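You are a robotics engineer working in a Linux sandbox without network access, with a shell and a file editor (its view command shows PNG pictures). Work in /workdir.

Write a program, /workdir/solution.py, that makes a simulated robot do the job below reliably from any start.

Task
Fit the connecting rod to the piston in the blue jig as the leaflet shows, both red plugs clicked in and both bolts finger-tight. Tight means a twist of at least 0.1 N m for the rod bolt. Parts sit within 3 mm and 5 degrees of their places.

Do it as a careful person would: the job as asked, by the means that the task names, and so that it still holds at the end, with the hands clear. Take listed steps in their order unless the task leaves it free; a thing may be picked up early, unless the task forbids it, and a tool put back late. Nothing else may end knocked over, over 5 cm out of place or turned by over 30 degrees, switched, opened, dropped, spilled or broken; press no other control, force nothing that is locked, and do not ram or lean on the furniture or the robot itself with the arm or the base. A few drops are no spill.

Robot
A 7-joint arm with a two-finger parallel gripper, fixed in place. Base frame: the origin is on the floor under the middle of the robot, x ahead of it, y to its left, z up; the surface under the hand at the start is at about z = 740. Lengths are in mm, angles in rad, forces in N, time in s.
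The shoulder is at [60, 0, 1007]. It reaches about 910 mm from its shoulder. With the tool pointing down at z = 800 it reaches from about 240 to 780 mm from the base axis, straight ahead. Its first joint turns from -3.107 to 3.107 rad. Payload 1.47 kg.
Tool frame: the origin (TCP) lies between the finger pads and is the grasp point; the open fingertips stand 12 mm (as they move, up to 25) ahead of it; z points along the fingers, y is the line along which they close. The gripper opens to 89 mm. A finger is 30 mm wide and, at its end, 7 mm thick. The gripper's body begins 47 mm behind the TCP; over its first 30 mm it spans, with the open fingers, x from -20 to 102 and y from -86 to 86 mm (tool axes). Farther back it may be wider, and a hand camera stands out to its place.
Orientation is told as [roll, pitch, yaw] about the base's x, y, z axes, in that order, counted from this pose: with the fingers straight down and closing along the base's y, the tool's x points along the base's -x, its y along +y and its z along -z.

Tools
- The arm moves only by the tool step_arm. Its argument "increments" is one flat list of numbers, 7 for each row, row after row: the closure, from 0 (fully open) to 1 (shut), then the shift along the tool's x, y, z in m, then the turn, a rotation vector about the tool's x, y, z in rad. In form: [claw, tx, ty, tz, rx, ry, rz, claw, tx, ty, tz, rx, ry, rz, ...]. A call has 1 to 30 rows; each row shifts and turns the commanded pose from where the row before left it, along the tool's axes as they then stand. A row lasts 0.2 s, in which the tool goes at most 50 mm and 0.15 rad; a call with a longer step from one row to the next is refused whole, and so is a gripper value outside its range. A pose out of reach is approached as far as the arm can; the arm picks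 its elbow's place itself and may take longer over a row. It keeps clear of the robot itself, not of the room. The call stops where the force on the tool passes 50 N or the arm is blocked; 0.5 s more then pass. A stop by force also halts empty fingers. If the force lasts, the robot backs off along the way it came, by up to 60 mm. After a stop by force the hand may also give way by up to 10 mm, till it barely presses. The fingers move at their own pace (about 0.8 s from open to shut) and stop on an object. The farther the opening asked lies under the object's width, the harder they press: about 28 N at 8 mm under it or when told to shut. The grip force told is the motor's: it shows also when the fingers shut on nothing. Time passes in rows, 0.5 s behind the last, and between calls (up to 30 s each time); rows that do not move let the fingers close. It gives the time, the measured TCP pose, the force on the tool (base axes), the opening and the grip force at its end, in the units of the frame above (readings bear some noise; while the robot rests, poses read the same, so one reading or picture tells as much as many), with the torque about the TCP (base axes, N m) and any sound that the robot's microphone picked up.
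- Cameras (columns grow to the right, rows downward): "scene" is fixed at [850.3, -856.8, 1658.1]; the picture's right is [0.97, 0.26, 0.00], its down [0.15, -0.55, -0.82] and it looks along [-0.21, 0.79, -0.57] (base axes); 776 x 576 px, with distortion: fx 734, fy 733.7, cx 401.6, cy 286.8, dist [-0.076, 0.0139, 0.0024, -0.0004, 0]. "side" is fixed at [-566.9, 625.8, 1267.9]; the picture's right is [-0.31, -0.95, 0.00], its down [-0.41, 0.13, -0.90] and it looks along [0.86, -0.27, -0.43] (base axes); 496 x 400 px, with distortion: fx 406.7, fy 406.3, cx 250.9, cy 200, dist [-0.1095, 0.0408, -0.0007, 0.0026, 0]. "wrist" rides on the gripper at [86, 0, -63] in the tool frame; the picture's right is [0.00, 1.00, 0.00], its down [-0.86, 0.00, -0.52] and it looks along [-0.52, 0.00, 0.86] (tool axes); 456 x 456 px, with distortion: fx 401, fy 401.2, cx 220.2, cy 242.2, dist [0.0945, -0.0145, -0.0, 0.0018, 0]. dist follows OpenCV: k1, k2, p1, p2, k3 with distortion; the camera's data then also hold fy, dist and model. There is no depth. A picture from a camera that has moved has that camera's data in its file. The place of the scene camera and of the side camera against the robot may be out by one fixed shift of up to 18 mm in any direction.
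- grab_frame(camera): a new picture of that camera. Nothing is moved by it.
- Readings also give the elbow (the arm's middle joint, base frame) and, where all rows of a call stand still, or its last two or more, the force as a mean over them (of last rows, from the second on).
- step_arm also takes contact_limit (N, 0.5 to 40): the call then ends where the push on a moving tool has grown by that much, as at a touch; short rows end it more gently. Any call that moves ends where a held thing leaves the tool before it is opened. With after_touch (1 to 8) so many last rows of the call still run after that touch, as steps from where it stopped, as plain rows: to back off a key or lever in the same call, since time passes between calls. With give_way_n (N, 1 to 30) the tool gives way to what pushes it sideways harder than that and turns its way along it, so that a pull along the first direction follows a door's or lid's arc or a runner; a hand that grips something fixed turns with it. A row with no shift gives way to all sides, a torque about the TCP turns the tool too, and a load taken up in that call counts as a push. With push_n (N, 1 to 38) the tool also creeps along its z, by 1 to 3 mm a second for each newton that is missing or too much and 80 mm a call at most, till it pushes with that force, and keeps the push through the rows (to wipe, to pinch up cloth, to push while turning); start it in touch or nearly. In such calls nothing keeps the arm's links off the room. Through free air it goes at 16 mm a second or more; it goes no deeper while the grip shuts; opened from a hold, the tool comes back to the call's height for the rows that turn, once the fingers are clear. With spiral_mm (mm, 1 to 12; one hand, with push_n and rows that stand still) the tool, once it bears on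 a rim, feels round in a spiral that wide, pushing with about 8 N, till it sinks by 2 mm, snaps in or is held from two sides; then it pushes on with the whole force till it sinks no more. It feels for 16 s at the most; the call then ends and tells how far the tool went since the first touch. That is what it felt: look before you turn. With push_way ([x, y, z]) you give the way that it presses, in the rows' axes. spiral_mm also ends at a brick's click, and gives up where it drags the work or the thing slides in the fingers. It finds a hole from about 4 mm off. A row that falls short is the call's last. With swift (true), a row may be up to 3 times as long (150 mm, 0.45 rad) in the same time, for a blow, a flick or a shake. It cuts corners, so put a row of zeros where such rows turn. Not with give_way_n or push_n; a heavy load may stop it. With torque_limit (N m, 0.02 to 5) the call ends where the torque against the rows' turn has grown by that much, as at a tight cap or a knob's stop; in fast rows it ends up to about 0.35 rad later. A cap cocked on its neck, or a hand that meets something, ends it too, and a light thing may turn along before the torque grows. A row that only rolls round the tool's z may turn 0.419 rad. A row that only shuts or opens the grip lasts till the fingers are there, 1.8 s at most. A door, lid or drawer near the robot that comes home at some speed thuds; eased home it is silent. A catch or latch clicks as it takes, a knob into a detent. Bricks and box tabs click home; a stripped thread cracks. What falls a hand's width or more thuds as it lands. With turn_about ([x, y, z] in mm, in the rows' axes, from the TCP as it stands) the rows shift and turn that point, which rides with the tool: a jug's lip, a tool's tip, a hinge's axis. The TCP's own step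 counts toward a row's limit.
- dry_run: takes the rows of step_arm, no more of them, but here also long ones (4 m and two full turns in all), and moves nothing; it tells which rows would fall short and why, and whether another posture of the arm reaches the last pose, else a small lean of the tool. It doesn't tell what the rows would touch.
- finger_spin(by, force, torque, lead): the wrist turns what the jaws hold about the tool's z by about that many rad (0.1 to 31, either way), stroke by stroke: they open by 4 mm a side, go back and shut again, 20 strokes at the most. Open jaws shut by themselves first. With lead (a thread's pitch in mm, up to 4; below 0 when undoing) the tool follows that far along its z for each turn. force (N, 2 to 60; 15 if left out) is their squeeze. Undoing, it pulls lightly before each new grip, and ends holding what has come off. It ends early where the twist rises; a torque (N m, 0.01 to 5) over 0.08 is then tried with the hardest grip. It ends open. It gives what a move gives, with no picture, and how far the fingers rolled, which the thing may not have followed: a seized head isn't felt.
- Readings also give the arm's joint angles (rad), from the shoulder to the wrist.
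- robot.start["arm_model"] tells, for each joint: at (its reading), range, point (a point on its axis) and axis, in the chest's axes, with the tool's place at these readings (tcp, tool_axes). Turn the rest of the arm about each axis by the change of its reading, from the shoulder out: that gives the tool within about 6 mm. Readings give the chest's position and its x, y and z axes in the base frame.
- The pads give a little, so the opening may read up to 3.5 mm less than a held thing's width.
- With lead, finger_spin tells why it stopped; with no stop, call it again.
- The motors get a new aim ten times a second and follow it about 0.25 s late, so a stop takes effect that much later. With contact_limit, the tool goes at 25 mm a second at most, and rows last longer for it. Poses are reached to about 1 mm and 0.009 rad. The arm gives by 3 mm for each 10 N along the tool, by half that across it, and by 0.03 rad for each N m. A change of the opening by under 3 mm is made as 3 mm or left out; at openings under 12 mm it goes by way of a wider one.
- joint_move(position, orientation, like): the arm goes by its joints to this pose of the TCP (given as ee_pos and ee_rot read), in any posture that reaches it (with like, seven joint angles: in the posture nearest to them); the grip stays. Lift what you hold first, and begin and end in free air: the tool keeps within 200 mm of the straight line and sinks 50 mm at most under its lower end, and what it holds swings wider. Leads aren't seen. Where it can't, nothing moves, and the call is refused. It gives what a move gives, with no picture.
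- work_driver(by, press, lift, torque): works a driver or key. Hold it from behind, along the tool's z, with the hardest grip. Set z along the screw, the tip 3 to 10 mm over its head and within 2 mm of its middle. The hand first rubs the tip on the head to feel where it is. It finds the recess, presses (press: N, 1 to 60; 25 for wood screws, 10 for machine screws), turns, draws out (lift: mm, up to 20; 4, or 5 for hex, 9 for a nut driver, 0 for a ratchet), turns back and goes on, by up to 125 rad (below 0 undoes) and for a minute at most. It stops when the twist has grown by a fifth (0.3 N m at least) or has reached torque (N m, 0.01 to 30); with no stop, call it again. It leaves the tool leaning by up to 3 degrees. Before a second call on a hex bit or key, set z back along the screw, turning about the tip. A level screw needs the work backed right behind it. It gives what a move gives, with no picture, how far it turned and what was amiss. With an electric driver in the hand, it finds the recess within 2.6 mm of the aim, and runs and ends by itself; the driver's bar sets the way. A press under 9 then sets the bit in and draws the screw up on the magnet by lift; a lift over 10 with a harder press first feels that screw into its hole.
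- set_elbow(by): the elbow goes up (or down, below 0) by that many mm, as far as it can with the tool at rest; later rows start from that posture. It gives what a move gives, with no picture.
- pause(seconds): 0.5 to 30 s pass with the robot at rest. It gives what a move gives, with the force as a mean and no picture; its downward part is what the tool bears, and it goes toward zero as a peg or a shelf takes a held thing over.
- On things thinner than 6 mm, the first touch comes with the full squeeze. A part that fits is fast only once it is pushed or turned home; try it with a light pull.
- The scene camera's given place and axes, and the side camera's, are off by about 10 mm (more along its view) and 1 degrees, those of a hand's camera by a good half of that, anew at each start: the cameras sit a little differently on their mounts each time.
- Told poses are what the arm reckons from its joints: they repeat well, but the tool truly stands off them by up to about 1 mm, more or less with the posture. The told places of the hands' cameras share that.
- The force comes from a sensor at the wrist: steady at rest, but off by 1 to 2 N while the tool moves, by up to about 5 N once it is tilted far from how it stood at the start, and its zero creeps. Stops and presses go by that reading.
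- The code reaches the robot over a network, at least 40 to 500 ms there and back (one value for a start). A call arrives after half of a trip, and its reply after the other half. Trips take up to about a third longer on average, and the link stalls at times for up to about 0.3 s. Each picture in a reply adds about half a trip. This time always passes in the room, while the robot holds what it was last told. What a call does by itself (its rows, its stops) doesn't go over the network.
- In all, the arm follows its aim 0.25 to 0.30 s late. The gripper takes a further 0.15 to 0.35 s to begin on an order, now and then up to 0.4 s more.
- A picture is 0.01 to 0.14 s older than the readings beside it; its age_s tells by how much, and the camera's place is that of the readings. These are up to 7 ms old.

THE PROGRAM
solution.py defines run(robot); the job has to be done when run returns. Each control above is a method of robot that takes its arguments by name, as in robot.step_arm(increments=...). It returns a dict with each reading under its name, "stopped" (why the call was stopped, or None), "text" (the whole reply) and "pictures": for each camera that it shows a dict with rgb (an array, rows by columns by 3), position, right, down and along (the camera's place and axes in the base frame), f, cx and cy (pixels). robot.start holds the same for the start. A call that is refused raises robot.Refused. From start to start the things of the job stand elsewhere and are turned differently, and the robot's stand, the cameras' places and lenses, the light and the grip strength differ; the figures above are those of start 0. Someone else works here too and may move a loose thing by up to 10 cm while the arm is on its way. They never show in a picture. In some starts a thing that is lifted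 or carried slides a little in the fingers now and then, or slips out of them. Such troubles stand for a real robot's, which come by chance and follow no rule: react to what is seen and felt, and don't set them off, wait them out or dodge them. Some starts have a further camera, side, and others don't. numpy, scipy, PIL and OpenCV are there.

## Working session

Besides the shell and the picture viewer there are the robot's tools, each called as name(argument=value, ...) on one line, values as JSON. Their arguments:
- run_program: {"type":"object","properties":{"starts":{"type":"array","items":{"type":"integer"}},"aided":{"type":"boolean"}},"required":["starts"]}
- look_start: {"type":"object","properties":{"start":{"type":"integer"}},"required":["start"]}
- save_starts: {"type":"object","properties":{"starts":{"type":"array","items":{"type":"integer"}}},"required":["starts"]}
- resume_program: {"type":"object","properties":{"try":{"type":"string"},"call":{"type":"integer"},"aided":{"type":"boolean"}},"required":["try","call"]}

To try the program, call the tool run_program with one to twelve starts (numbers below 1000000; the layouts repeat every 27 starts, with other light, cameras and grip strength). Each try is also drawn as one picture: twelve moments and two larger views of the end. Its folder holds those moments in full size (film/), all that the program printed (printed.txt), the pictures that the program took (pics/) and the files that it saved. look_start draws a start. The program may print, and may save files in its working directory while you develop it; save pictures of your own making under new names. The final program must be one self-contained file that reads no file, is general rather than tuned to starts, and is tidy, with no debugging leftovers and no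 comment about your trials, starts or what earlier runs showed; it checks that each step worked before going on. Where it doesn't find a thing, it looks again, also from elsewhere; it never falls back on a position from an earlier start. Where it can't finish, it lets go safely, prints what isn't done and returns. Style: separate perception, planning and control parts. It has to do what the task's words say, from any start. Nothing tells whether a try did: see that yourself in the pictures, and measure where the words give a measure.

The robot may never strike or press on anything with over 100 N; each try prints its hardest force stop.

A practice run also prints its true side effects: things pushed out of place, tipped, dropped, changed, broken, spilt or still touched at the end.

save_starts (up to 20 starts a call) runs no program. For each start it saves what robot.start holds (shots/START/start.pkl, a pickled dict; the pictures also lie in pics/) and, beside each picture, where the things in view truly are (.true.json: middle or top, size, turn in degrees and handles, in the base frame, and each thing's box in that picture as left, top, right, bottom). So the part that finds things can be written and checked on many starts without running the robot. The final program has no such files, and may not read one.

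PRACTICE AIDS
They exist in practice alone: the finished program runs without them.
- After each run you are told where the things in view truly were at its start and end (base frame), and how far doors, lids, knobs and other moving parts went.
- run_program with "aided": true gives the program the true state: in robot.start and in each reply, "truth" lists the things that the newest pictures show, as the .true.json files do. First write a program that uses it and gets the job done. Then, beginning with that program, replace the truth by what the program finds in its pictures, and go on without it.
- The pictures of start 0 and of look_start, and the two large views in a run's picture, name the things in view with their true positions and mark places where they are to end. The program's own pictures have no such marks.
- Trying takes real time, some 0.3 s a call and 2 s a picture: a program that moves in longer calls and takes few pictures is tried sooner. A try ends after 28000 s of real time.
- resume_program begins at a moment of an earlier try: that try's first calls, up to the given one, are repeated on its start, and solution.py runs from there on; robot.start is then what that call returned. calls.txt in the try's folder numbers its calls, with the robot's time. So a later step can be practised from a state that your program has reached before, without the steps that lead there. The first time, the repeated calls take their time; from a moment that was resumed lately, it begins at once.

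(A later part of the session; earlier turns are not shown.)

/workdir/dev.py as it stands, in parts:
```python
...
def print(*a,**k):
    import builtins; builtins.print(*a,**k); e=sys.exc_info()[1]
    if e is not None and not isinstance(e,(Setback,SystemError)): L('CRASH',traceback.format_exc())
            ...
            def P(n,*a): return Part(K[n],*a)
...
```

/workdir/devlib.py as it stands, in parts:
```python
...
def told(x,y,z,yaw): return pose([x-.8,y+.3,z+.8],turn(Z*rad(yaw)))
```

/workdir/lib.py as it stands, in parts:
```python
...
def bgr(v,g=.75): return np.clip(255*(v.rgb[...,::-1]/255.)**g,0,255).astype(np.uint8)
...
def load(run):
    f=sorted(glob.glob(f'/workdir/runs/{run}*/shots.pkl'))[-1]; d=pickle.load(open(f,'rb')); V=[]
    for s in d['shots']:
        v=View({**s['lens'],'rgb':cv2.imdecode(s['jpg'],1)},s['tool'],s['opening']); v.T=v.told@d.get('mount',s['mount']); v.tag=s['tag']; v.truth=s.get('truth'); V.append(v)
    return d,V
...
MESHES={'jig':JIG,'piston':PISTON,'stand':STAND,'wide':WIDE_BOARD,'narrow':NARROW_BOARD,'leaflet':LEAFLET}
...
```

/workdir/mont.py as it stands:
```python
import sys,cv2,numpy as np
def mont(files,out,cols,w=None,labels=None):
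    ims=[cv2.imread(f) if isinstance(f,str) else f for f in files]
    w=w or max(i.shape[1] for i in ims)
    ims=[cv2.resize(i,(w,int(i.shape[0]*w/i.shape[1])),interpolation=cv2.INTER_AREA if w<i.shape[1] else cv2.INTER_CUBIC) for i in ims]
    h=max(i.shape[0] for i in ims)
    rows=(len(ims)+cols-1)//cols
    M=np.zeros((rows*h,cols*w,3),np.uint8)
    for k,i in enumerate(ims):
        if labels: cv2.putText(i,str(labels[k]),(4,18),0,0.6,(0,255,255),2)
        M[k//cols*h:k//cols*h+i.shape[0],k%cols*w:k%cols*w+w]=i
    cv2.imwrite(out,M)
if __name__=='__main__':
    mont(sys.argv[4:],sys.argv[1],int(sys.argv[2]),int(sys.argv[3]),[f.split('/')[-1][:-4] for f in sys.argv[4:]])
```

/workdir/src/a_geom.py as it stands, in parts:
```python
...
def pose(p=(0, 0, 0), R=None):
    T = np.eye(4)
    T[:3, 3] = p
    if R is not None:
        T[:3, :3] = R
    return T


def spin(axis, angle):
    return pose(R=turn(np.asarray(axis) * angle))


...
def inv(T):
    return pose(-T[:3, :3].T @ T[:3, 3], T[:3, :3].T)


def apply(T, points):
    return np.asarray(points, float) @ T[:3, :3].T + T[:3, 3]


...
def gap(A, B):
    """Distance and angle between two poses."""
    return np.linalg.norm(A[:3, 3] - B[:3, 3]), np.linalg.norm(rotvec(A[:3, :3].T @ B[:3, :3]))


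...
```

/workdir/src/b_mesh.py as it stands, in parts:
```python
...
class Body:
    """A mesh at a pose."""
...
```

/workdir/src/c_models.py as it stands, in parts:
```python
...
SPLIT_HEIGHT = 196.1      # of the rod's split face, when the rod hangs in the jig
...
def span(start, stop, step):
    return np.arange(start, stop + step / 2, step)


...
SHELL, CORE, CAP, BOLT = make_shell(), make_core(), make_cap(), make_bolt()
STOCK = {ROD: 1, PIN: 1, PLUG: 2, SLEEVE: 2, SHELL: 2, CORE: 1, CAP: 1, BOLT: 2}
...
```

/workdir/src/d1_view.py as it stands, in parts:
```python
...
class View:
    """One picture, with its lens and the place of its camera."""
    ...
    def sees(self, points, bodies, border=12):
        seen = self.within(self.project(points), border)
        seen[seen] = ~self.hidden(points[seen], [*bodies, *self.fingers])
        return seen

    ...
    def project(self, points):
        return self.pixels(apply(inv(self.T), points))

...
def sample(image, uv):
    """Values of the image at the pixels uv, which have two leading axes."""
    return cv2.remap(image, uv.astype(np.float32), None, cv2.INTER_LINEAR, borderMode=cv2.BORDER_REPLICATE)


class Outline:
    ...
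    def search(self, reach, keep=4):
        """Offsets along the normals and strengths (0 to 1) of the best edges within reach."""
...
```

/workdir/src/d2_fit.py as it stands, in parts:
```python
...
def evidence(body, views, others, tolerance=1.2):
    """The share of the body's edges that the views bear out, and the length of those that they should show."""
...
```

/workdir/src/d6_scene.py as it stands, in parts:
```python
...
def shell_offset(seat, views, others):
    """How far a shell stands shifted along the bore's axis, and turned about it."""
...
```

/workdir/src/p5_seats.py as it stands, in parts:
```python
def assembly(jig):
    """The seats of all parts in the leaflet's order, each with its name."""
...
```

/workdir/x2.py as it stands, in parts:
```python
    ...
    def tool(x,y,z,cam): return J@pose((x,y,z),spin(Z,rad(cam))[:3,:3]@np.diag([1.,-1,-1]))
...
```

View /workdir/v/a.png

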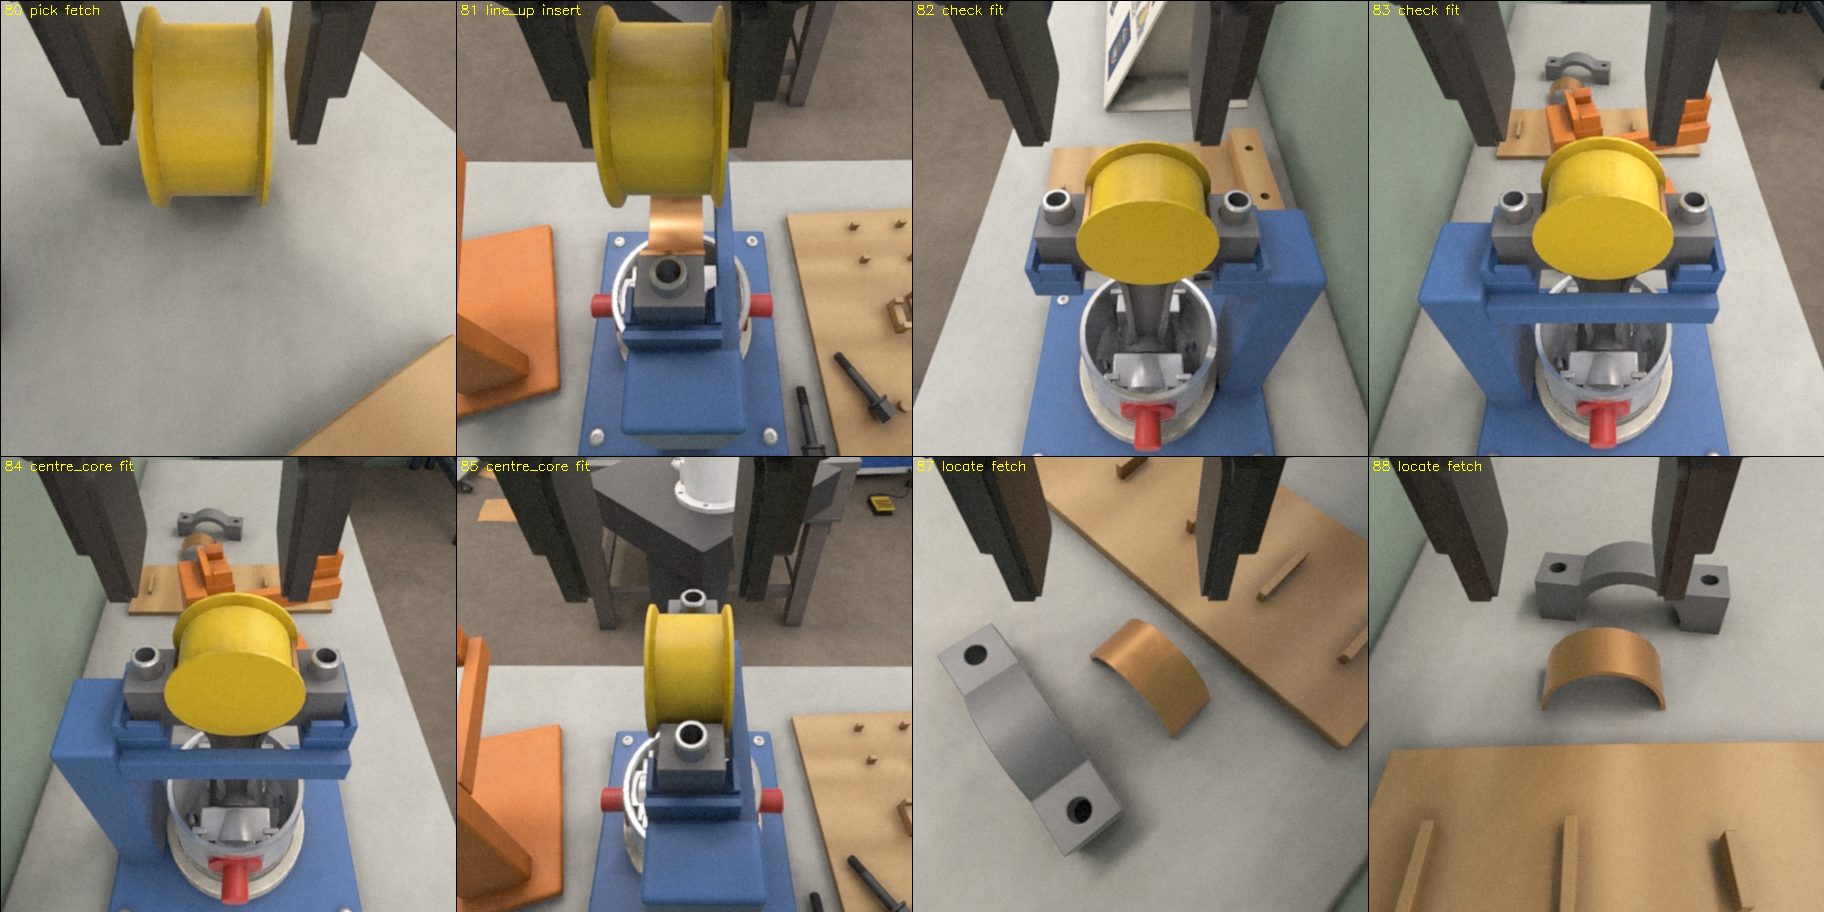

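```bash
cd /workdir && export OMP_NUM_THREADS=1 OPENBLAS_NUM_THREADS=1 && cat > t90.py <<'E'
exec(open('/workdir/lib.py').read())
import re
M={**MESHES,**{k.name:k.mesh for k in STOCK}}
for run in sys.argv[1:]:
    log=open(f'runs/{run}/log.txt').read()
    m=re.search(r'== upper shell 0.0 \[c\d+ p(\d+)\]',log)
    if not m: continue
    last=int(m.group(1)); d=pickle.load(open(f'runs/{run}/shots.pkl','rb')); V=[]
    for s in d['shots'][last-5:last+1]:
        if 'check fit' in s['tag'] or 'centre_core' in s['tag']:
            v=View({**s['lens'],'rgb':cv2.imdecode(s['jpg'],1)},s['tool'],s['opening']); v.T=v.told@s['mount']; V.append(v); S=s
    seats=assembly(d['jig']); seat=seats['lower shell']
    B=[Body(M[k],T) for k,T in S['bodies'] if not(k=='shell' and gap(T,seat.T)[0]<6)]
    tr=[t['tilt'] for t in S['truth'] or [] if t['name']=='bearing shell' and t['centre'][2]>900]
    t=time.time(); out=[]
    for W in (V[:2],V[2:4],V[:4]):
        sh,r=shell_offset(seat,W,B); out.append('%5.1f (%.2f)'%(math.degrees(r),evidence(Body(SHELL.mesh,seat.T@pose(sh*X)@spin(X,r)),W,B,0.8)[0]))
    print(run,len(V),tr,*out,'%.1fs'%(time.time()-t),flush=True)
E
(python t90.py 077_start158 077_start163 077_start166 077_start190 077_start193 074_start158 074_start157 073_start152 > o1.txt 2>&1 &) ; python t90.py 060_start111 060_start112 060_start114 060_start119 066_start112 069_start145 069_start146 070_start149 071_start150 072_start150; cat o1.txt; python pics.py 077_start166 132 133 134 135 136 137 156 157
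```

```text
060_start111 4 [0]  -3.0 (0.56)  -1.6 (0.62)  -2.2 (0.57) 1.0s
060_start112 4 [0]  -1.6 (0.59)  -1.3 (0.49)  -1.4 (0.51) 0.9s
060_start114 4 [1]  -1.1 (0.77)  -1.2 (0.63)  -1.1 (0.68) 0.9s
060_start119 5 [1]  -1.9 (0.58)  -3.4 (0.54)  -2.1 (0.55) 0.9s
066_start112 4 [1]  -0.9 (0.60)  -1.2 (0.55)  -0.8 (0.57) 0.8s
069_start145 4 [] -16.9 (0.57) -16.8 (0.62) -16.8 (0.59) 1.0s
069_start146 5 []  -0.4 (0.56)   0.1 (0.51)  -0.3 (0.55) 0.8s
070_start149 4 []   0.1 (0.15)  -0.5 (0.08)  -0.5 (0.08) 0.9s
071_start150 4 [1]  -0.2 (0.22)  -1.1 (0.19)  -0.6 (0.22) 0.9s
072_start150 4 [0]  -2.5 (0.46)   0.6 (0.23)  -0.3 (0.33) 0.9s
077_start158 4 [12]  10.4 (0.60)  -9.1 (0.53) -11.5 (0.52) 1.0s
077_start163 4 [1]  -0.7 (0.66)  -1.1 (0.58)  -0.8 (0.61) 0.9s
077_start166 4 [0]  -0.4 (0.24)  -4.1 (0.25)  -4.6 (0.24) 0.9s
077_start190 4 [0] -15.4 (0.55)   0.3 (0.61)  -0.1 (0.47) 0.9s
077_start193 4 [1]   1.0 (0.57)   0.7 (0.49)   1.1 (0.52) 0.8s
074_start158 4 []   5.7 (0.39)  -9.6 (0.45)  -8.6 (0.45) 0.9s
074_start157 4 []   1.0 (0.59)  -0.1 (0.44)   0.0 (0.48) 0.9s
073_start152 4 []  -0.4 (0.67)  -0.3 (0.69)  -0.2 (0.67) 0.9s
```

View /workdir/v/a.png

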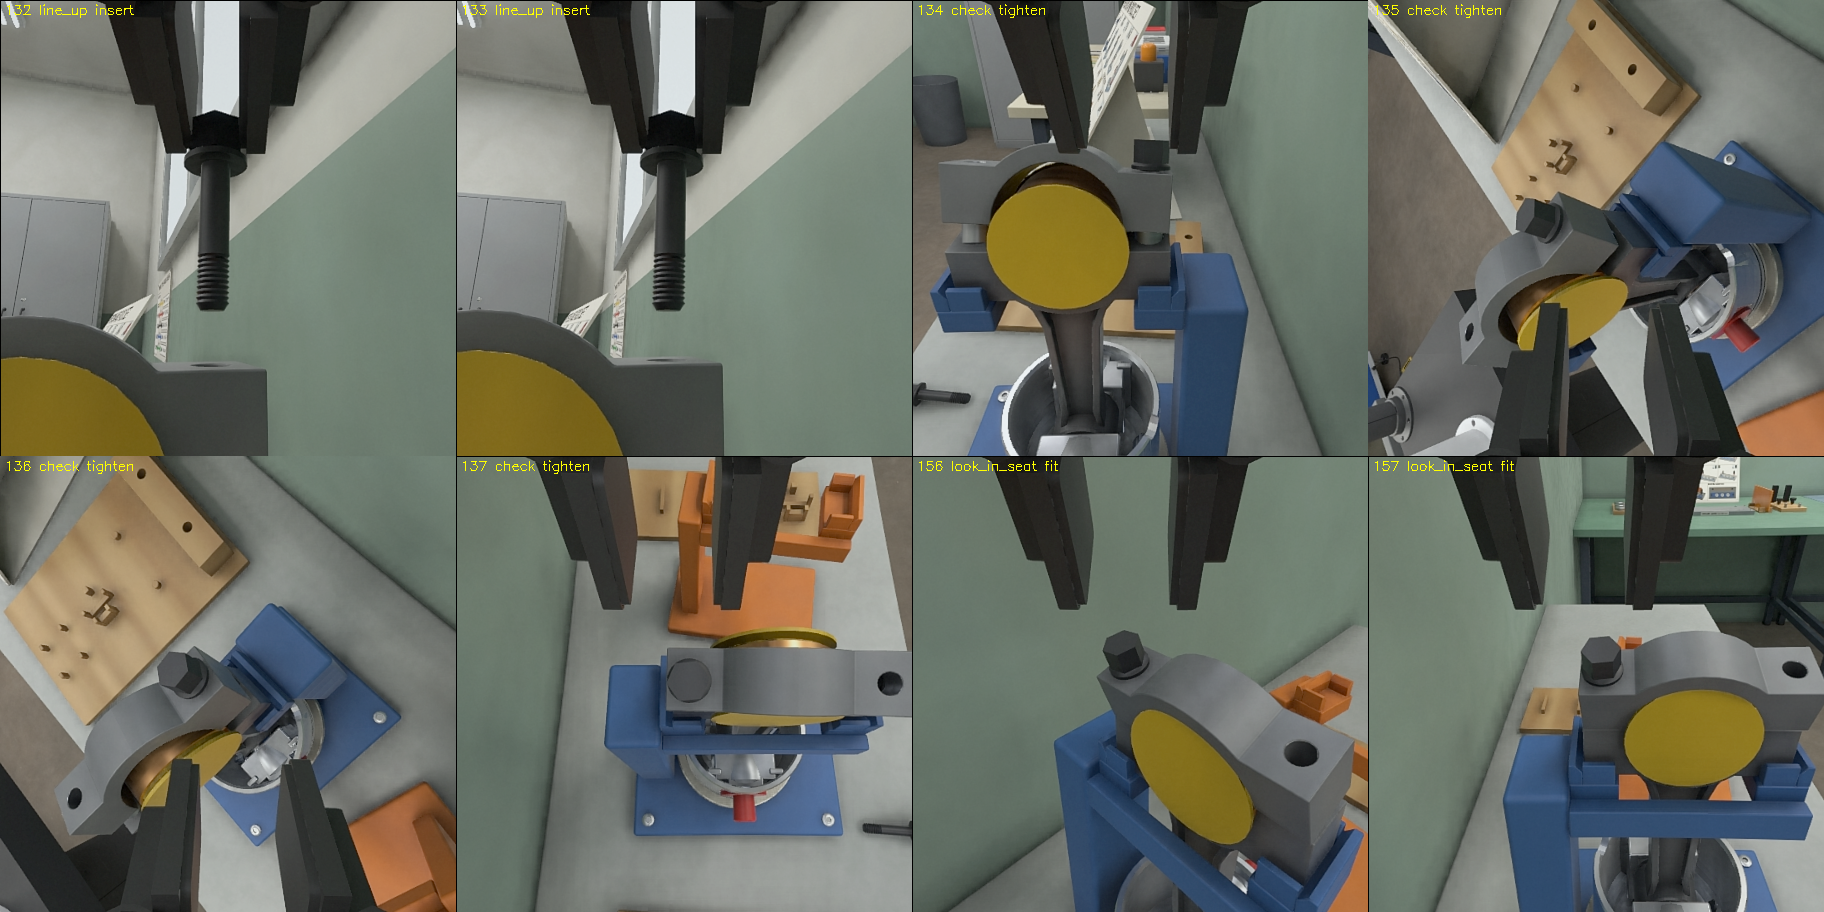

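```bash
cd /workdir && cat src/d1_view.py | sed -n 1,140p; sed -n 1,200p src/p6_look.py; sed -n 1,22p src/q2_lookout.py; grep -n "def evidence" -A26 src/d2_fit.py; grep -n "def " src/b_mesh.py
```

```text
# ======================================================================================
# Perception
# ======================================================================================

class View:
    """One picture, with its lens and the place of its camera."""

    def __init__(self, picture, tool=None, opening=None):
        self.rgb = picture["rgb"]
        self.focal = np.array([picture["f"], picture.get("fy", picture["f"])])
        self.centre = np.array([picture["cx"], picture["cy"]])
        self.dist = np.array(picture.get("dist", np.zeros(5)), float)
        self.size = np.array(self.rgb.shape[1::-1])
        axes = np.array([picture["right"], picture["down"], picture["along"]]).T
        self.told = pose(picture["position"], Rotation.from_matrix(axes).as_matrix())
        self.T = self.told
        self.tool, self.opening = tool, opening
        self.fingers = [] if tool is None else fingers(tool, max(opening - PAD_GIVE, 0))

    @property
    def position(self):
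        return self.T[:3, 3]

    def moved(self, tool):
        """The same camera with the tool at another pose, to tell what it would see from there."""
        view = copy.copy(self)
        view.T, view.fingers = tool @ inv(self.tool) @ self.T, fingers(tool, self.opening)
        return view

    def sees(self, points, bodies, border=12):
        seen = self.within(self.project(points), border)
        seen[seen] = ~self.hidden(points[seen], [*bodies, *self.fingers])
        return seen

    def gradients(self):
        """Gradients along the rows and the columns, raised where the picture is dark."""
        smooth = cv2.GaussianBlur(self.rgb.astype(np.float32), (0, 0), 0.7)
        gain = np.clip(140 / (cv2.GaussianBlur(smooth.max(2), (0, 0), 4) + 8), 1, 4)[..., None]
        return [gain * cv2.Scharr(smooth, -1, *d, scale=1 / 32) for d in ((1, 0), (0, 1))]

    def tints(self):
        """Logarithms of red over green and of blue over green; dark pixels count as grey."""
        logs = np.log(cv2.GaussianBlur(self.rgb.astype(np.float32), (0, 0), 0.8) + 12)
        return logs[..., [0, 2]] - logs[..., 1:2]

    def pixels(self, local):
        """Pixels of points that are given in the camera's frame."""
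        flat = np.clip(local[..., :2] / np.maximum(local[..., 2:], 1.0), -1.3, 1.3)
        x, y = flat[..., 0], flat[..., 1]
        k1, k2, p1, p2 = self.dist[:4]
        rr = x * x + y * y
        gain = 1 + rr * (k1 + rr * k2)
        bent = np.stack([x * gain + 2 * p1 * x * y + p2 * (rr + 2 * x * x),
                         y * gain + 2 * p2 * x * y + p1 * (rr + 2 * y * y)], -1)
        return bent * self.focal + self.centre

    def project(self, points):
        return self.pixels(apply(inv(self.T), points))

    def within(self, uv, border=2):
        return np.all((uv >= border) & (uv <= self.size - 1 - border), axis=-1)

    def rays(self, uv):
        uv = np.asarray(uv, float)
        flat = cv2.undistortPoints(((uv - self.centre) / self.focal).reshape(-1, 1, 2), np.eye(3), self.dist)
        return np.insert(flat.reshape(uv.shape), 2, 1, axis=-1) @ self.T[:3, :3].T

    def on_level(self, uv, z):
        rays = self.rays(uv)
        return self.position + rays * (z - self.position[2]) / np.minimum(rays[..., 2:], -1e-3)

    def silhouette(self, bodies):
        mask = np.zeros(self.rgb.shape[:2], np.uint8)
        for body in bodies:
            local = apply(inv(self.T) @ body.T, body.mesh.triangles)
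            local = local[(local[..., 2] > 5).all(1) & (np.linalg.det(local) < 0)]
            for corners in np.round(self.pixels(local) * 8).astype(np.int32):
                cv2.fillConvexPoly(mask, corners, 1, shift=3)
        return mask > 0

    def hidden(self, points, bodies, slack=0.8):
        """Which of the points lie behind one of the bodies."""
        rays = points - self.position
        hidden = np.zeros(len(points), bool)
        ranges = np.linalg.norm(rays, axis=1)
        for body in bodies:
            middle = apply(body.T, body.mesh.middle) - self.position
            nearest = np.clip(rays @ middle / ranges ** 2, 0, 1)[:, None] * rays
            near = np.flatnonzero(~hidden & (np.linalg.norm(nearest - middle, axis=1) < body.mesh.radius))
            if not len(near):
                continue
            eye = apply(inv(body.T), self.position)
            corners = body.mesh.triangles - eye
            corners = corners[np.sum(corners[:, 0] * body.mesh.normals, axis=1) < 0]
            walls = np.cross(np.roll(corners, -1, axis=1), corners)
            volume = np.sum(walls[:, 0] * corners[:, 2], axis=1).astype(np.float32)
            local = (rays[near] @ body.T[:3, :3]).astype(np.float32)
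            a, b, c = (local @ walls[:, i].T.astype(np.float32) for i in range(3))
            reach = (1 - slack / ranges[near, None]).astype(np.float32)
            hidden[near] = ((a > 0) & (b > 0) & (c > 0) & (volume < (a + b + c) * reach)).any(1)
        return hidden


def sample(image, uv):
    """Values of the image at the pixels uv, which have two leading axes."""
    return cv2.remap(image, uv.astype(np.float32), None, cv2.INTER_LINEAR, borderMode=cv2.BORDER_REPLICATE)


class Outline:
    """The edge points of a body that a view shows, and the picture's edges near each."""

    def __init__(self, view, body, others=()):
        mesh = body.mesh
        eye = apply(inv(body.T), view.position)
        faces = np.sum(mesh.sides * (eye - mesh.points), axis=2) > 0
        index = np.flatnonzero((faces[0] != faces[1]) | (mesh.sharp & faces[0]))
        to_camera = inv(view.T) @ body.T
        index = index[view.within(view.pixels(apply(to_camera, mesh.points[index])), 3)]
        index = index[~view.hidden(apply(body.T, mesh.points[index]), [*others, body])]
        self.view, self.points = view, apply(body.T, mesh.points[index])
        local = apply(to_camera, mesh.points[index])
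        self.uv = view.pixels(local)
        slopes = np.stack([view.pixels(local + 0.01 * d) - self.uv for d in view.T[:3, :3]], 2) / 0.01
        along = np.einsum("nij,nj->ni", slopes, mesh.tangents[index] @ body.T[:3, :3].T)
        self.weights = np.minimum(np.linalg.norm(along, axis=1) * mesh.lengths[index], 12) / 4
        self.normals = unit(along[:, ::-1] * [1, -1])
        self.slopes, self.pull = slopes, np.einsum("ni,nij->nj", self.normals, slopes)
        self.strokes = along * mesh.lengths[index, None]

    def draw(self, mask, width):
        ends = np.stack([self.uv - self.strokes / 2, self.uv + self.strokes / 2], 1)
        cv2.polylines(mask, np.round(ends * 8).astype(np.int32), False, 1, width, shift=3)

    def search(self, reach, keep=4):
        """Offsets along the normals and strengths (0 to 1) of the best edges within reach."""
        if not len(self.uv):
            return np.zeros((0, keep)), np.zeros((0, keep))
        steps = np.arange(-math.ceil(reach) - 1, math.ceil(reach) + 2)
def viewpoints(space, camera, targets, distances, slants):
    """Tool poses in free air from which the wrist camera looks at a target, their postures and costs."""
    in_hand, opening, poses = inv(camera.tool) @ camera.T, round(camera.opening, 0), []
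    for distance, bearing, slant, roll in grid(distances, span(0, 315, 45), slants, (0, 90, 180, 270)):
        along = math.sin(rad(slant)) * level(rad(bearing)) - math.cos(rad(slant)) * Z
        if slant or not roll:
            T = pose(-distance * along, frame_from(along, level(rad(bearing + roll)))) @ inv(in_hand)
            poses += [shifted(T, target) for target in targets]
    poses = np.array(poses)
    poses = poses[(poses[:, 2, 2] < -0.3) & space.kinematics.in_reach(poses)]
    poses = poses[(space.of_bulk(poses, 88.0, 16) > 15) & (space.of_blades(poses, 88.0, 16) > 15)]
    q, costs = space.postures(poses)
    good = np.flatnonzero(np.isfinite(costs))
    good = good[space.margins(q[good], opening, None, poses[good]) > Router.AIR]
    return poses[good], q[good], costs[good]


def plan_looks(camera, posture, options, points, screens, near, want, most):
    """Poses and postures, out of the options, whose pictures show each point from `want` sides.

    Screens are the bodies that may hide a point; a picture counts fully up to the range `near`.
    """
    poses, q, costs = options
    if not len(poses):
        return []
    views = [camera.moved(T) for T in poses]
    ways = np.array([view.position for view in views])[:, None] - points
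    seen = np.array([view.sees(points, screens) for view in views])
    worth = seen * np.minimum(near / np.linalg.norm(ways, axis=2), 1)
    ways, lack, chosen = unit(ways), np.full(len(points), float(want)), []
    costs = costs + 0.25 * np.abs(q - posture) @ Router.EFFORT
    while len(chosen) < most:
        gains = np.minimum(worth, lack) @ lack
        best = int(np.argmax(gains / (6 + costs)))
        if gains[best] < 0.2:
            break
        chosen.append(best)
        lack = np.maximum(lack - worth[best], 0)
        apart = np.linalg.norm(ways - ways[best], axis=2)
        worth = worth * np.where(worth[best] > 0, np.minimum(apart / 0.6, 1), 1)
    tour = []
    while chosen:
        nearest = min(chosen, key=lambda i: np.abs(q[i] - posture) @ Router.EFFORT)
        chosen.remove(nearest)
        posture = q[nearest]
        tour.append((poses[nearest], posture))
    return tour


class Lookout:
    """Takes the wrist camera to where it is needed, and keeps the scene up to date."""

    def __init__(self, arm):
        self.arm, self.mount, self.scene = arm, np.eye(4), None
        self.camera = View(arm.robot.start["pictures"]["wrist"], arm.T, arm.opening)

    def picture(self):
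        self.camera = self.arm.picture(self.mount)
        return self.camera

    def tour(self, obstacles, points, screens, targets, distances, want, most, slants=(0, 20, 40)):
        """Pictures, aimed at the targets from the distances, that show each of the points from `want` sides."""
        space, camera, views = Space(self.arm.kinematics, obstacles), copy.copy(self.camera), []
        camera.opening = self.arm.opening
        options = viewpoints(space, camera, targets, distances, slants)
        for T, q in plan_looks(camera, self.arm.q, options, points, screens, np.mean(distances[:2]), want, most):
            with contextlib.suppress(Setback):
                self.arm.travel(obstacles, T, q)
                views.append(self.picture())
        return views

36:def evidence(body, views, others, tolerance=1.2):
37-    """The share of the body's edges that the views bear out, and the length of those that they should show."""
38-    borne, length = 0.0, 0.0
39-    for outline in outlines_of(body, views, others):
40-        offsets, strengths = outline.search(tolerance + 0.5)
41-        if len(offsets):
42-            borne += outline.weights @ (strengths * np.exp(-0.5 * (offsets / tolerance) ** 2)).max(1)
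43-            length += outline.weights.sum()
44-    return borne / max(length, 1.0), length
45-
46-
47-CALIBRATION_SPREAD = np.array([30, 30, 3, 0.002, 0.002, 0.2, 6, 6, 12, 0.012, 0.012, 0.012])
48-
49-
50-def calibrated(mount, jig, views, reaches):
51-    """The correction to the wrist camera's place and the jig's pose that best explain the views."""
52-    stiffness, expected = np.diag(1 / CALIBRATION_SPREAD ** 2), jig
53-    for reach in reaches:
54-        rows = []
55-        for view in views:
56-            view.T = view.told @ mount
57-            outline = Outline(view, Body(JIG, jig), [Body(PISTON, jig), *view.fingers])
58-            of_camera = outline.jacobian(view.position) @ np.kron(np.eye(2), view.T[:3, :3])
59-            rows.append((np.column_stack([outline.jacobian(jig[:3, 3]), -of_camera]),
60-                         *outline.search(reach), outline.weights))
61-        so_far = np.concatenate([drift(jig, expected, np.zeros(3)), drift(mount, np.eye(4), np.zeros(3))])
62-        step, _ = settle(*map(np.concatenate, zip(*rows)), stiffness, stiffness @ so_far, reach)
4:    def __init__(self, triangles, distance):
8:    def at(self, T):
13:def from_excess(excess):
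18:def outline_distance(outline, cell=0.25, border=20):
28:    def distance(points):
35:def extruded(outline, x0, x1):
37:    def left_of(a, b, c):
56:def prism(outline, x0, x1):
62:def block(xs, ys, zs):
69:def lathe(profile, facets=24):
83:def tube(inner, outer, z0, z1, facets=24, chamfer=0.0):
88:def arc(radius, start, end, steps=12, centre=(0, 0)):
93:def hole_mark(centre, radius, T=np.eye(4)):
103:    def __init__(self, solids, marks=(), spacing=2.0):
125:    def _normals(t):
129:    def _edges(cls, triangles):
141:    def distance(self, points, reach):
157:    def __init__(self, mesh, T):
161:    def middle(self):
```

```bash
cd /workdir && export OMP_NUM_THREADS=1 OPENBLAS_NUM_THREADS=1 && cat > t91.py <<'E'
exec(open('/workdir/lib.py').read())
import re
M={**MESHES,**{k.name:k.mesh for k in STOCK}}
ims=[]
for run in sys.argv[1:]:
    log=open(f'runs/{run}/log.txt').read()
    m=re.search(r'== upper shell 0.0 \[c\d+ p(\d+)\]',log); m2=re.search(r'== cap 0.0 \[c\d+ p(\d+)\]',log)
    last=int(m.group(1)); d=pickle.load(open(f'runs/{run}/shots.pkl','rb')); J=d['jig']; seat=assembly(J)['lower shell']
    for n in range(last-5,int(m2.group(1))-1):
        s=d['shots'][n]
        if not any(k=='core' and gap(T,seat.T)[0]<6 for k,T in s['bodies']): continue
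        v=View({**s['lens'],'rgb':cv2.imdecode(s['jpg'],1)},s['tool'],s['opening']); v.T=v.told@s['mount']
        B=[Body(M[k],T) for k,T in s['bodies'] if not(k=='shell' and gap(T,seat.T)[0]<6)]
        e=apply(inv(J),v.position)-[0,0,SPLIT_HEIGHT]
        if np.linalg.norm(e)>330 or abs(e[0])>abs(e[1])*1.2: continue
        side=np.sign(e[1]); H=span(-1,11,1); prof=[]
        for h in H:
            a=h/24.4; P=apply(J,np.array([(x,side*24.4*math.cos(a),SPLIT_HEIGHT+24.4*math.sin(a)) if h>=0 else (x,side*(24.4-h),SPLIT_HEIGHT) for x in span(-10,10,1)]))
            ok=v.sees(P,B+([Body(M[s['load'][0]],v.tool@inv(s['load'][1]))] if s['load'] else []))
            prof.append(np.median(sample(v.tints,v.project(P[ok])[None])[0],0) if ok.sum()>3 else [np.nan]*2)
        prof=np.array(prof); tr=[t['tilt'] for t in s['truth'] or [] if t['name']=='bearing shell' and t['centre'][2]>900]
        if np.isnan(prof).all(): continue
        print(run,n,tr,'eye',e.round(),'\n  r',prof[:,0].round(2),'\n  b',prof[:,1].round(2))
        c=v.project(apply(J,np.array([0,side*24,SPLIT_HEIGHT+2]))); im=cv2.resize(cv2.getRectSubPix(bgr(v,1),(90,90),tuple(map(float,c))),(270,270),interpolation=cv2.INTER_CUBIC); cv2.putText(im,f'{run[9:]} {n} {tr}',(3,14),0,.5,(0,255,255),1); ims.append(im)
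while len(ims)%6: ims.append(ims[0]*0)
cv2.imwrite('v/b.png',np.vstack([np.hstack(ims[i:i+6]) for i in range(0,len(ims),6)]))
E
python t91.py 077_start158 077_start163 077_start166 077_start190 077_start193 074_start158 074_start157 073_start152 060_start111 060_start112 060_start114 060_start119 066_start112 069_start145 069_start146 070_start149 071_start150 072_start150
```

```text
077_start158 85 [12] eye [  0. 109. 129.] 
  r [0.17 0.19 0.19 0.19 0.19 0.19 0.19 0.19 0.2  0.19 0.2  0.2  0.2 ] 
  b [-0.57 -0.71 -0.79 -0.86 -0.93 -0.99 -1.05 -1.05 -1.08 -1.13 -1.16 -1.18 -1.18]
077_start158 86 [12] eye [ -7.  89. 141.] 
  r [0.22 0.18 0.18 0.18 0.18 0.18 0.18 0.18 0.19 0.19 0.2  0.2  0.2 ] 
  b [-0.6  -0.75 -0.81 -0.89 -0.97 -1.01 -1.09 -1.14 -1.2  -1.25 -1.26 -1.28 -1.3 ]
077_start158 91 [12, 180] eye [ -8.  77. 146.] 
  r [0.32 0.19 0.18 0.18 0.18 0.19 0.19 0.19 0.19 0.19 0.19 0.2  0.2 ] 
  b [-0.64 -0.79 -0.84 -0.9  -0.92 -0.96 -1.05 -1.12 -1.2  -1.24 -1.27 -1.28 -1.29]
077_start158 92 [12, 179] eye [ -7.  79. 142.] 
  r [0.3  0.18 0.17 0.17 0.17 0.17 0.18 0.19 0.19 0.19 0.19 0.2  0.2 ] 
  b [-0.67 -0.78 -0.82 -0.87 -0.93 -1.02 -1.07 -1.15 -1.21 -1.24 -1.26 -1.26 -1.28]
077_start163 101 [1] eye [-76.  77. 130.] 
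  r [0.35 0.31 0.24 0.17 0.13 0.12 0.12 0.12 0.12 0.12 0.13 0.13 0.13] 
  b [-0.55 -0.66 -0.67 -0.66 -0.68 -0.74 -0.81 -0.85 -0.89 -0.93 -0.97 -0.98 -1.02]
077_start163 102 [1] eye [  1.  89. 142.] 
  r [0.38 0.33 0.26 0.18 0.14 0.13 0.13 0.13 0.13 0.14 0.14 0.15 0.15] 
  b [-0.6  -0.73 -0.76 -0.75 -0.75 -0.81 -0.88 -0.96 -1.01 -1.05 -1.1  -1.12 -1.11]
077_start163 107 [1, 177] eye [  1.  52. 166.] 
  r [0.33 0.27 0.25 0.22 0.19 0.16 0.14 0.14 0.14 0.13 0.14 0.14 0.14] 
  b [-0.43 -0.48 -0.49 -0.52 -0.57 -0.64 -0.72 -0.81 -0.9  -0.97 -1.03 -1.08 -1.11]
077_start166 94 [0] eye [  1. 109. 130.] 
  r [0.4  0.25 0.15 0.13 0.13 0.13 0.13 0.13 0.13 0.13 0.14 0.14 0.14] 
  b [-0.79 -0.88 -0.81 -0.82 -0.86 -0.89 -0.94 -1.01 -1.06 -1.1  -1.11 -1.14 -1.15]
077_start166 97 [0] eye [  1. 109. 131.] 
  r [0.38 0.29 0.18 0.14 0.13 0.12 0.13 0.13 0.13 0.13 0.13 0.14 0.14] 
  b [-0.66 -0.88 -0.85 -0.85 -0.86 -0.89 -0.95 -1.   -1.05 -1.08 -1.1  -1.12 -1.14]
077_start166 98 [0] eye [ -6.  83. 137.] 
  r [0.4  0.22 0.16 0.14 0.14 0.14 0.14 0.14 0.14 0.14 0.14 0.15 0.15] 
  b [-0.87 -0.87 -0.86 -0.88 -0.92 -0.97 -1.04 -1.1  -1.14 -1.19 -1.22 -1.25 -1.28]
077_start166 103 [0, 180] eye [ -5.  84. 142.] 
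  r [0.42 0.25 0.18 0.15 0.14 0.14 0.14 0.13 0.14 0.14 0.14 0.14 0.15] 
  b [-0.88 -0.9  -0.87 -0.89 -0.93 -0.98 -1.05 -1.11 -1.16 -1.19 -1.21 -1.23 -1.24]
077_start190 85 [0] eye [  0. 109. 131.] 
  r [0.36 0.35 0.26 0.19 0.17 0.18 0.18 0.18 0.18 0.19 0.19 0.19 0.19] 
  b [-0.48 -0.61 -0.77 -0.8  -0.83 -0.91 -0.98 -1.03 -1.08 -1.13 -1.19 -1.24 -1.24]
077_start190 86 [0] eye [ -1. 109. 131.] 
  r [0.34 0.38 0.32 0.22 0.18 0.18 0.18 0.18 0.19 0.19 0.19 0.19 0.19] 
  b [-0.44 -0.59 -0.73 -0.83 -0.85 -0.88 -0.95 -1.02 -1.08 -1.13 -1.16 -1.21 -1.24]
077_start190 92 [0, 180] eye [  1.  65. 175.] 
  r [0.34 0.33 0.3  0.27 0.24 0.2  0.19 0.17 0.18 0.18 0.18 0.18 0.18] 
  b [-0.44 -0.62 -0.65 -0.71 -0.79 -0.88 -0.94 -0.99 -1.01 -1.07 -1.14 -1.17 -1.21]
077_start193 86 [1] eye [  1. 110. 130.] 
  r [0.31 0.33 0.28 0.17 0.13 0.12 0.13 0.13 0.13 0.13 0.13 0.14 0.14] 
  b [-0.44 -0.59 -0.77 -0.86 -0.88 -0.94 -1.01 -1.09 -1.13 -1.18 -1.2  -1.22 -1.24]
077_start193 89 [1] eye [  0. 110. 130.] 
  r [0.32 0.31 0.23 0.14 0.12 0.13 0.13 0.13 0.13 0.13 0.14 0.14 0.14] 
  b [-0.47 -0.67 -0.85 -0.87 -0.91 -0.98 -1.03 -1.1  -1.15 -1.19 -1.19 -1.2  -1.21]
077_start193 94 [1, 180] eye [ -1.  87. 148.] 
  r [0.33 0.31 0.26 0.2  0.15 0.14 0.15 0.15 0.15 0.15 0.15 0.15 0.15] 
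  b [-0.49 -0.65 -0.81 -0.94 -0.98 -1.03 -1.11 -1.16 -1.23 -1.26 -1.3  -1.32 -1.31]
074_start158 86 [] eye [  1. 110. 131.] 
  r [0.28 0.2  0.18 0.18 0.18 0.18 0.18 0.18 0.19 0.19 0.19 0.2  0.2 ] 
  b [-0.58 -0.65 -0.72 -0.83 -0.87 -0.95 -1.01 -1.07 -1.07 -1.12 -1.15 -1.19 -1.19]
074_start158 91 [] eye [ -8.  77. 145.] 
  r [0.37 0.28 0.24 0.19 0.18 0.18 0.18 0.18 0.18 0.18 0.19 0.19 0.19] 
  b [-0.49 -0.74 -0.82 -0.85 -0.89 -0.91 -0.97 -1.05 -1.09 -1.16 -1.21 -1.25 -1.27]
074_start157 91 [] eye [  0. 109. 130.] 
  r [0.48 0.47 0.39 0.25 0.23 0.22 0.22 0.22 0.23 0.22 0.22 0.22 0.22] 
  b [-0.79 -0.92 -0.96 -0.85 -0.82 -0.86 -0.92 -1.01 -1.07 -1.1  -1.12 -1.12 -1.12]
074_start157 92 [] eye [  0. 109. 130.] 
  r [0.49 0.47 0.4  0.26 0.22 0.23 0.22 0.22 0.22 0.22 0.22 0.22 0.22] 
  b [-0.76 -0.84 -0.96 -0.83 -0.81 -0.87 -0.93 -1.   -1.05 -1.08 -1.11 -1.12 -1.12]
074_start157 98 [] eye [ -2.  92. 153.] 
  r [0.48 0.45 0.4  0.33 0.26 0.23 0.23 0.23 0.22 0.23 0.23 0.23 0.23] 
  b [-0.65 -0.75 -0.83 -0.88 -0.86 -0.87 -0.93 -0.99 -1.05 -1.09 -1.13 -1.16 -1.18]
073_start152 87 [] eye [  0. 109. 130.] 
  r [0.39 0.36 0.26 0.18 0.17 0.17 0.17 0.18 0.18 0.18 0.18 0.18 0.19] 
  b [-0.54 -0.75 -0.89 -0.84 -0.84 -0.89 -0.94 -0.99 -1.05 -1.1  -1.12 -1.15 -1.18]
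073_start152 88 [] eye [  0. 109. 130.] 
  r [0.39 0.37 0.27 0.19 0.18 0.17 0.17 0.18 0.18 0.18 0.18 0.18 0.18] 
  b [-0.53 -0.74 -0.88 -0.82 -0.83 -0.87 -0.93 -1.   -1.05 -1.09 -1.12 -1.14 -1.17]
073_start152 98 [] eye [ -6.  86. 141.] 
  r [0.42 0.37 0.29 0.22 0.19 0.18 0.18 0.19 0.19 0.19 0.18 0.18 0.18] 
  b [-0.66 -0.81 -0.88 -0.89 -0.9  -0.94 -1.   -1.07 -1.13 -1.19 -1.23 -1.25 -1.27]
060_start111 84 [0] eye [ -0. 110. 130.] 
  r [0.42 0.31 0.23 0.2  0.2  0.19 0.2  0.2  0.2  0.2  0.2  0.2  0.2 ] 
  b [-0.86 -1.02 -1.03 -1.01 -1.02 -1.1  -1.14 -1.2  -1.22 -1.26 -1.28 -1.28 -1.28]
060_start111 85 [0] eye [ -0. 110. 129.] 
  r [0.4  0.33 0.24 0.2  0.19 0.2  0.2  0.2  0.2  0.2  0.2  0.2  0.2 ] 
  b [-0.65 -0.89 -0.96 -0.95 -1.02 -1.07 -1.13 -1.22 -1.26 -1.28 -1.26 -1.28 -1.28]
060_start111 91 [0, 179] eye [  7.  78. 146.] 
  r [0.38 0.35 0.31 0.25 0.22 0.21 0.21 0.21 0.21 0.22 0.21 0.21 0.21] 
  b [-0.5  -0.68 -0.85 -0.98 -1.04 -1.09 -1.15 -1.2  -1.27 -1.35 -1.41 -1.41 -1.42]
060_start112 77 [0] eye [ -0. 110. 130.] 
  r [0.42 0.37 0.25 0.2  0.19 0.19 0.19 0.19 0.2  0.2  0.2  0.2  0.2 ] 
  b [-0.57 -0.8  -0.8  -0.76 -0.82 -0.86 -0.92 -0.97 -1.02 -1.05 -1.08 -1.09 -1.11]
060_start112 80 [0] eye [  1. 109. 131.] 
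  r [0.43 0.35 0.25 0.2  0.19 0.19 0.19 0.2  0.2  0.19 0.2  0.19 0.2 ] 
  b [-0.62 -0.79 -0.81 -0.83 -0.85 -0.85 -0.91 -0.96 -1.   -1.04 -1.07 -1.08 -1.1 ]
060_start112 85 [0, 180] eye [  1.  83. 140.] 
  r [0.47 0.37 0.29 0.22 0.2  0.19 0.2  0.2  0.21 0.2  0.21 0.21 0.21] 
  b [-0.7  -0.81 -0.83 -0.85 -0.88 -0.93 -0.98 -1.03 -1.08 -1.13 -1.18 -1.19 -1.23]
060_start114 99 [1] eye [  1. 110. 130.] 
  r [0.46 0.29 0.19 0.16 0.16 0.16 0.16 0.16 0.16 0.16 0.16 0.16 0.16] 
  b [-1.01 -0.93 -0.82 -0.79 -0.81 -0.84 -0.89 -0.94 -1.   -1.03 -1.03 -1.04 -1.04]
060_start114 104 [1, 180] eye [ -4.  55. 175.] 
  r [0.35 0.28 0.26 0.24 0.21 0.18 0.17 0.16 0.16 0.16 0.16 0.17 0.17] 
  b [-0.47 -0.56 -0.6  -0.65 -0.7  -0.76 -0.82 -0.89 -0.95 -1.   -1.05 -1.08 -1.12]
060_start119 98 [1] eye [-77.  78. 131.] 
  r [0.37 0.3  0.23 0.17 0.13 0.13 0.13 0.13 0.14 0.14 0.14 0.14 0.15] 
  b [-0.55 -0.68 -0.69 -0.68 -0.72 -0.77 -0.83 -0.89 -0.96 -1.   -1.03 -1.06 -1.09]
060_start119 99 [1] eye [-77.  78. 131.] 
  r [0.37 0.31 0.23 0.17 0.14 0.13 0.13 0.14 0.14 0.14 0.14 0.15 0.15] 
  b [-0.54 -0.68 -0.67 -0.69 -0.72 -0.75 -0.82 -0.89 -0.96 -1.01 -1.04 -1.07 -1.09]
060_start119 101 [1] eye [  4.  85. 133.] 
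  r [0.42 0.35 0.26 0.18 0.15 0.14 0.14 0.14 0.15 0.15 0.16 0.16 0.16] 
  b [-0.67 -0.77 -0.79 -0.79 -0.81 -0.86 -0.92 -1.   -1.06 -1.1  -1.14 -1.15 -1.16]
060_start119 106 [1, 180] eye [  3.  79. 138.] 
  r [0.42 0.35 0.28 0.21 0.16 0.15 0.14 0.15 0.15 0.15 0.15 0.15 0.15] 
  b [-0.71 -0.74 -0.74 -0.74 -0.77 -0.83 -0.87 -0.93 -1.   -1.06 -1.1  -1.12 -1.13]
066_start112 23 [1] eye [  0. 109. 130.] 
  r [0.45 0.36 0.24 0.19 0.19 0.19 0.2  0.2  0.19 0.19 0.19 0.2  0.2 ] 
  b [-0.74 -0.88 -0.79 -0.8  -0.84 -0.88 -0.95 -1.   -1.04 -1.06 -1.08 -1.09 -1.09]
066_start112 26 [1] eye [  0. 109. 131.] 
  r [0.44 0.37 0.26 0.2  0.19 0.19 0.19 0.2  0.2  0.2  0.2  0.2  0.2 ] 
  b [-0.71 -0.83 -0.81 -0.78 -0.82 -0.86 -0.9  -0.97 -1.01 -1.05 -1.06 -1.1  -1.1 ]
066_start112 31 [1, 180] eye [  1.  85. 138.] 
  r [0.48 0.41 0.34 0.24 0.2  0.2  0.2  0.2  0.2  0.21 0.21 0.21 0.21] 
  b [-0.66 -0.77 -0.87 -0.86 -0.87 -0.93 -0.99 -1.05 -1.12 -1.17 -1.2  -1.21 -1.22]
069_start145 99 [] eye [ 78.  77. 131.] 
  r [0.32 0.35 0.34 0.29 0.19 0.14 0.13 0.13 0.14 0.14 0.14 0.14 0.14] 
  b [-0.38 -0.45 -0.49 -0.58 -0.58 -0.57 -0.64 -0.73 -0.82 -0.91 -0.98 -1.01 -1.04]
069_start145 100 [] eye [-77.  77. 130.] 
  r [0.34 0.37 0.32 0.24 0.16 0.14 0.13 0.14 0.14 0.14 0.14 0.14 0.14] 
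  b [-0.48 -0.65 -0.67 -0.7  -0.7  -0.74 -0.79 -0.87 -0.94 -1.   -1.04 -1.07 -1.11]
069_start145 101 [] eye [-77.  77. 130.] 
  r [0.35 0.37 0.31 0.23 0.16 0.13 0.13 0.13 0.14 0.14 0.14 0.14 0.14] 
  b [-0.5  -0.66 -0.69 -0.69 -0.71 -0.74 -0.8  -0.87 -0.96 -1.01 -1.06 -1.08 -1.1 ]
069_start145 102 [] eye [ 77.  77. 130.] 
  r [0.32 0.34 0.33 0.28 0.19 0.14 0.13 0.13 0.13 0.13 0.14 0.14 0.14] 
  b [-0.39 -0.45 -0.53 -0.61 -0.59 -0.6  -0.66 -0.75 -0.84 -0.92 -0.98 -1.01 -1.03]
069_start145 107 [] eye [  6.  88. 146.] 
  r [0.37 0.42 0.38 0.3  0.2  0.16 0.15 0.15 0.15 0.15 0.15 0.15 0.15] 
  b [-0.54 -0.73 -0.77 -0.81 -0.81 -0.84 -0.89 -0.97 -1.03 -1.09 -1.14 -1.17 -1.17]
069_start146 105 [] eye [ -0. 109. 129.] 
  r [0.37 0.38 0.28 0.19 0.18 0.18 0.18 0.18 0.18 0.18 0.18 0.18 0.19] 
  b [-0.5  -0.73 -0.81 -0.79 -0.82 -0.84 -0.9  -0.96 -1.03 -1.07 -1.1  -1.13 -1.15]
069_start146 106 [] eye [ -0. 109. 129.] 
  r [0.37 0.38 0.29 0.2  0.18 0.17 0.17 0.18 0.18 0.18 0.18 0.18 0.18] 
  b [-0.5  -0.72 -0.81 -0.79 -0.82 -0.85 -0.9  -0.96 -1.03 -1.07 -1.1  -1.12 -1.15]
069_start146 108 [] eye [  0.  85. 139.] 
  r [0.41 0.34 0.26 0.2  0.18 0.18 0.18 0.18 0.18 0.18 0.19 0.18 0.19] 
  b [-0.63 -0.74 -0.78 -0.78 -0.83 -0.88 -0.93 -1.01 -1.09 -1.12 -1.16 -1.16 -1.2 ]
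069_start146 113 [] eye [ -1.  78. 146.] 
  r [0.44 0.32 0.25 0.2  0.18 0.18 0.18 0.18 0.18 0.19 0.19 0.19 0.19] 
  b [-0.73 -0.81 -0.83 -0.84 -0.88 -0.94 -1.   -1.05 -1.12 -1.17 -1.2  -1.24 -1.24]
070_start149 80 [] eye [ -0. 109. 130.] 
  r [0.43 0.3  0.22 0.2  0.2  0.2  0.2  0.2  0.2  0.2  0.2  0.21 0.21] 
  b [-0.81 -0.92 -0.87 -0.89 -0.92 -0.95 -1.   -1.04 -1.08 -1.1  -1.11 -1.13 -1.17]
070_start149 85 [] eye [ -0.  70. 148.] 
  r [0.42 0.27 0.23 0.21 0.2  0.2  0.2  0.2  0.21 0.21 0.21 0.22 0.22] 
  b [-0.72 -0.8  -0.84 -0.86 -0.91 -0.97 -1.01 -1.08 -1.14 -1.17 -1.19 -1.22 -1.23]
071_start150 7 [1] eye [  1. 109. 131.] 
  r [0.33 0.27 0.17 0.12 0.13 0.13 0.13 0.13 0.13 0.13 0.13 0.13 0.13] 
  b [-0.45 -0.59 -0.63 -0.64 -0.7  -0.76 -0.82 -0.89 -0.94 -0.97 -0.97 -1.01 -1.02]
071_start150 10 [1] eye [ -0. 109. 130.] 
  r [0.34 0.2  0.14 0.12 0.12 0.12 0.13 0.13 0.13 0.12 0.13 0.14 0.14] 
  b [-0.53 -0.67 -0.64 -0.67 -0.72 -0.78 -0.83 -0.86 -0.92 -0.97 -1.   -1.03 -1.04]
071_start150 11 [1] eye [ -3.  83. 143.] 
  r [0.37 0.23 0.17 0.14 0.14 0.13 0.13 0.13 0.13 0.14 0.14 0.14 0.14] 
  b [-0.62 -0.66 -0.67 -0.69 -0.73 -0.77 -0.81 -0.88 -0.94 -1.01 -1.05 -1.08 -1.09]
071_start150 16 [1, 180] eye [ -4.  71. 148.] 
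  r [0.35 0.21 0.17 0.15 0.13 0.13 0.12 0.13 0.13 0.14 0.14 0.14 0.14] 
  b [-0.61 -0.68 -0.71 -0.74 -0.76 -0.8  -0.86 -0.91 -0.99 -1.04 -1.09 -1.1  -1.11]
072_start150 8 [0] eye [  1. 109. 131.] 
  r [0.35 0.26 0.16 0.13 0.12 0.12 0.13 0.13 0.13 0.13 0.13 0.13 0.14] 
  b [-0.49 -0.68 -0.69 -0.71 -0.73 -0.78 -0.82 -0.86 -0.89 -0.94 -0.96 -0.98 -1.  ]
072_start150 11 [0] eye [  0. 108. 131.] 
  r [0.32 0.29 0.19 0.14 0.13 0.12 0.13 0.13 0.13 0.13 0.13 0.13 0.13] 
  b [-0.42 -0.57 -0.66 -0.68 -0.72 -0.75 -0.79 -0.86 -0.9  -0.92 -0.96 -0.97 -0.98]
072_start150 12 [0] eye [ -3.  82. 144.] 
  r [0.39 0.29 0.22 0.16 0.14 0.13 0.13 0.13 0.13 0.13 0.13 0.13 0.14] 
  b [-0.63 -0.68 -0.68 -0.7  -0.73 -0.76 -0.81 -0.84 -0.87 -0.92 -0.95 -0.98 -1.01]
072_start150 17 [0, 180] eye [ -4.  70. 148.] 
  r [0.39 0.29 0.24 0.19 0.15 0.14 0.13 0.12 0.13 0.13 0.14 0.14 0.14] 
  b [-0.55 -0.62 -0.65 -0.67 -0.71 -0.77 -0.8  -0.88 -0.92 -0.96 -1.02 -1.05 -1.08]
```

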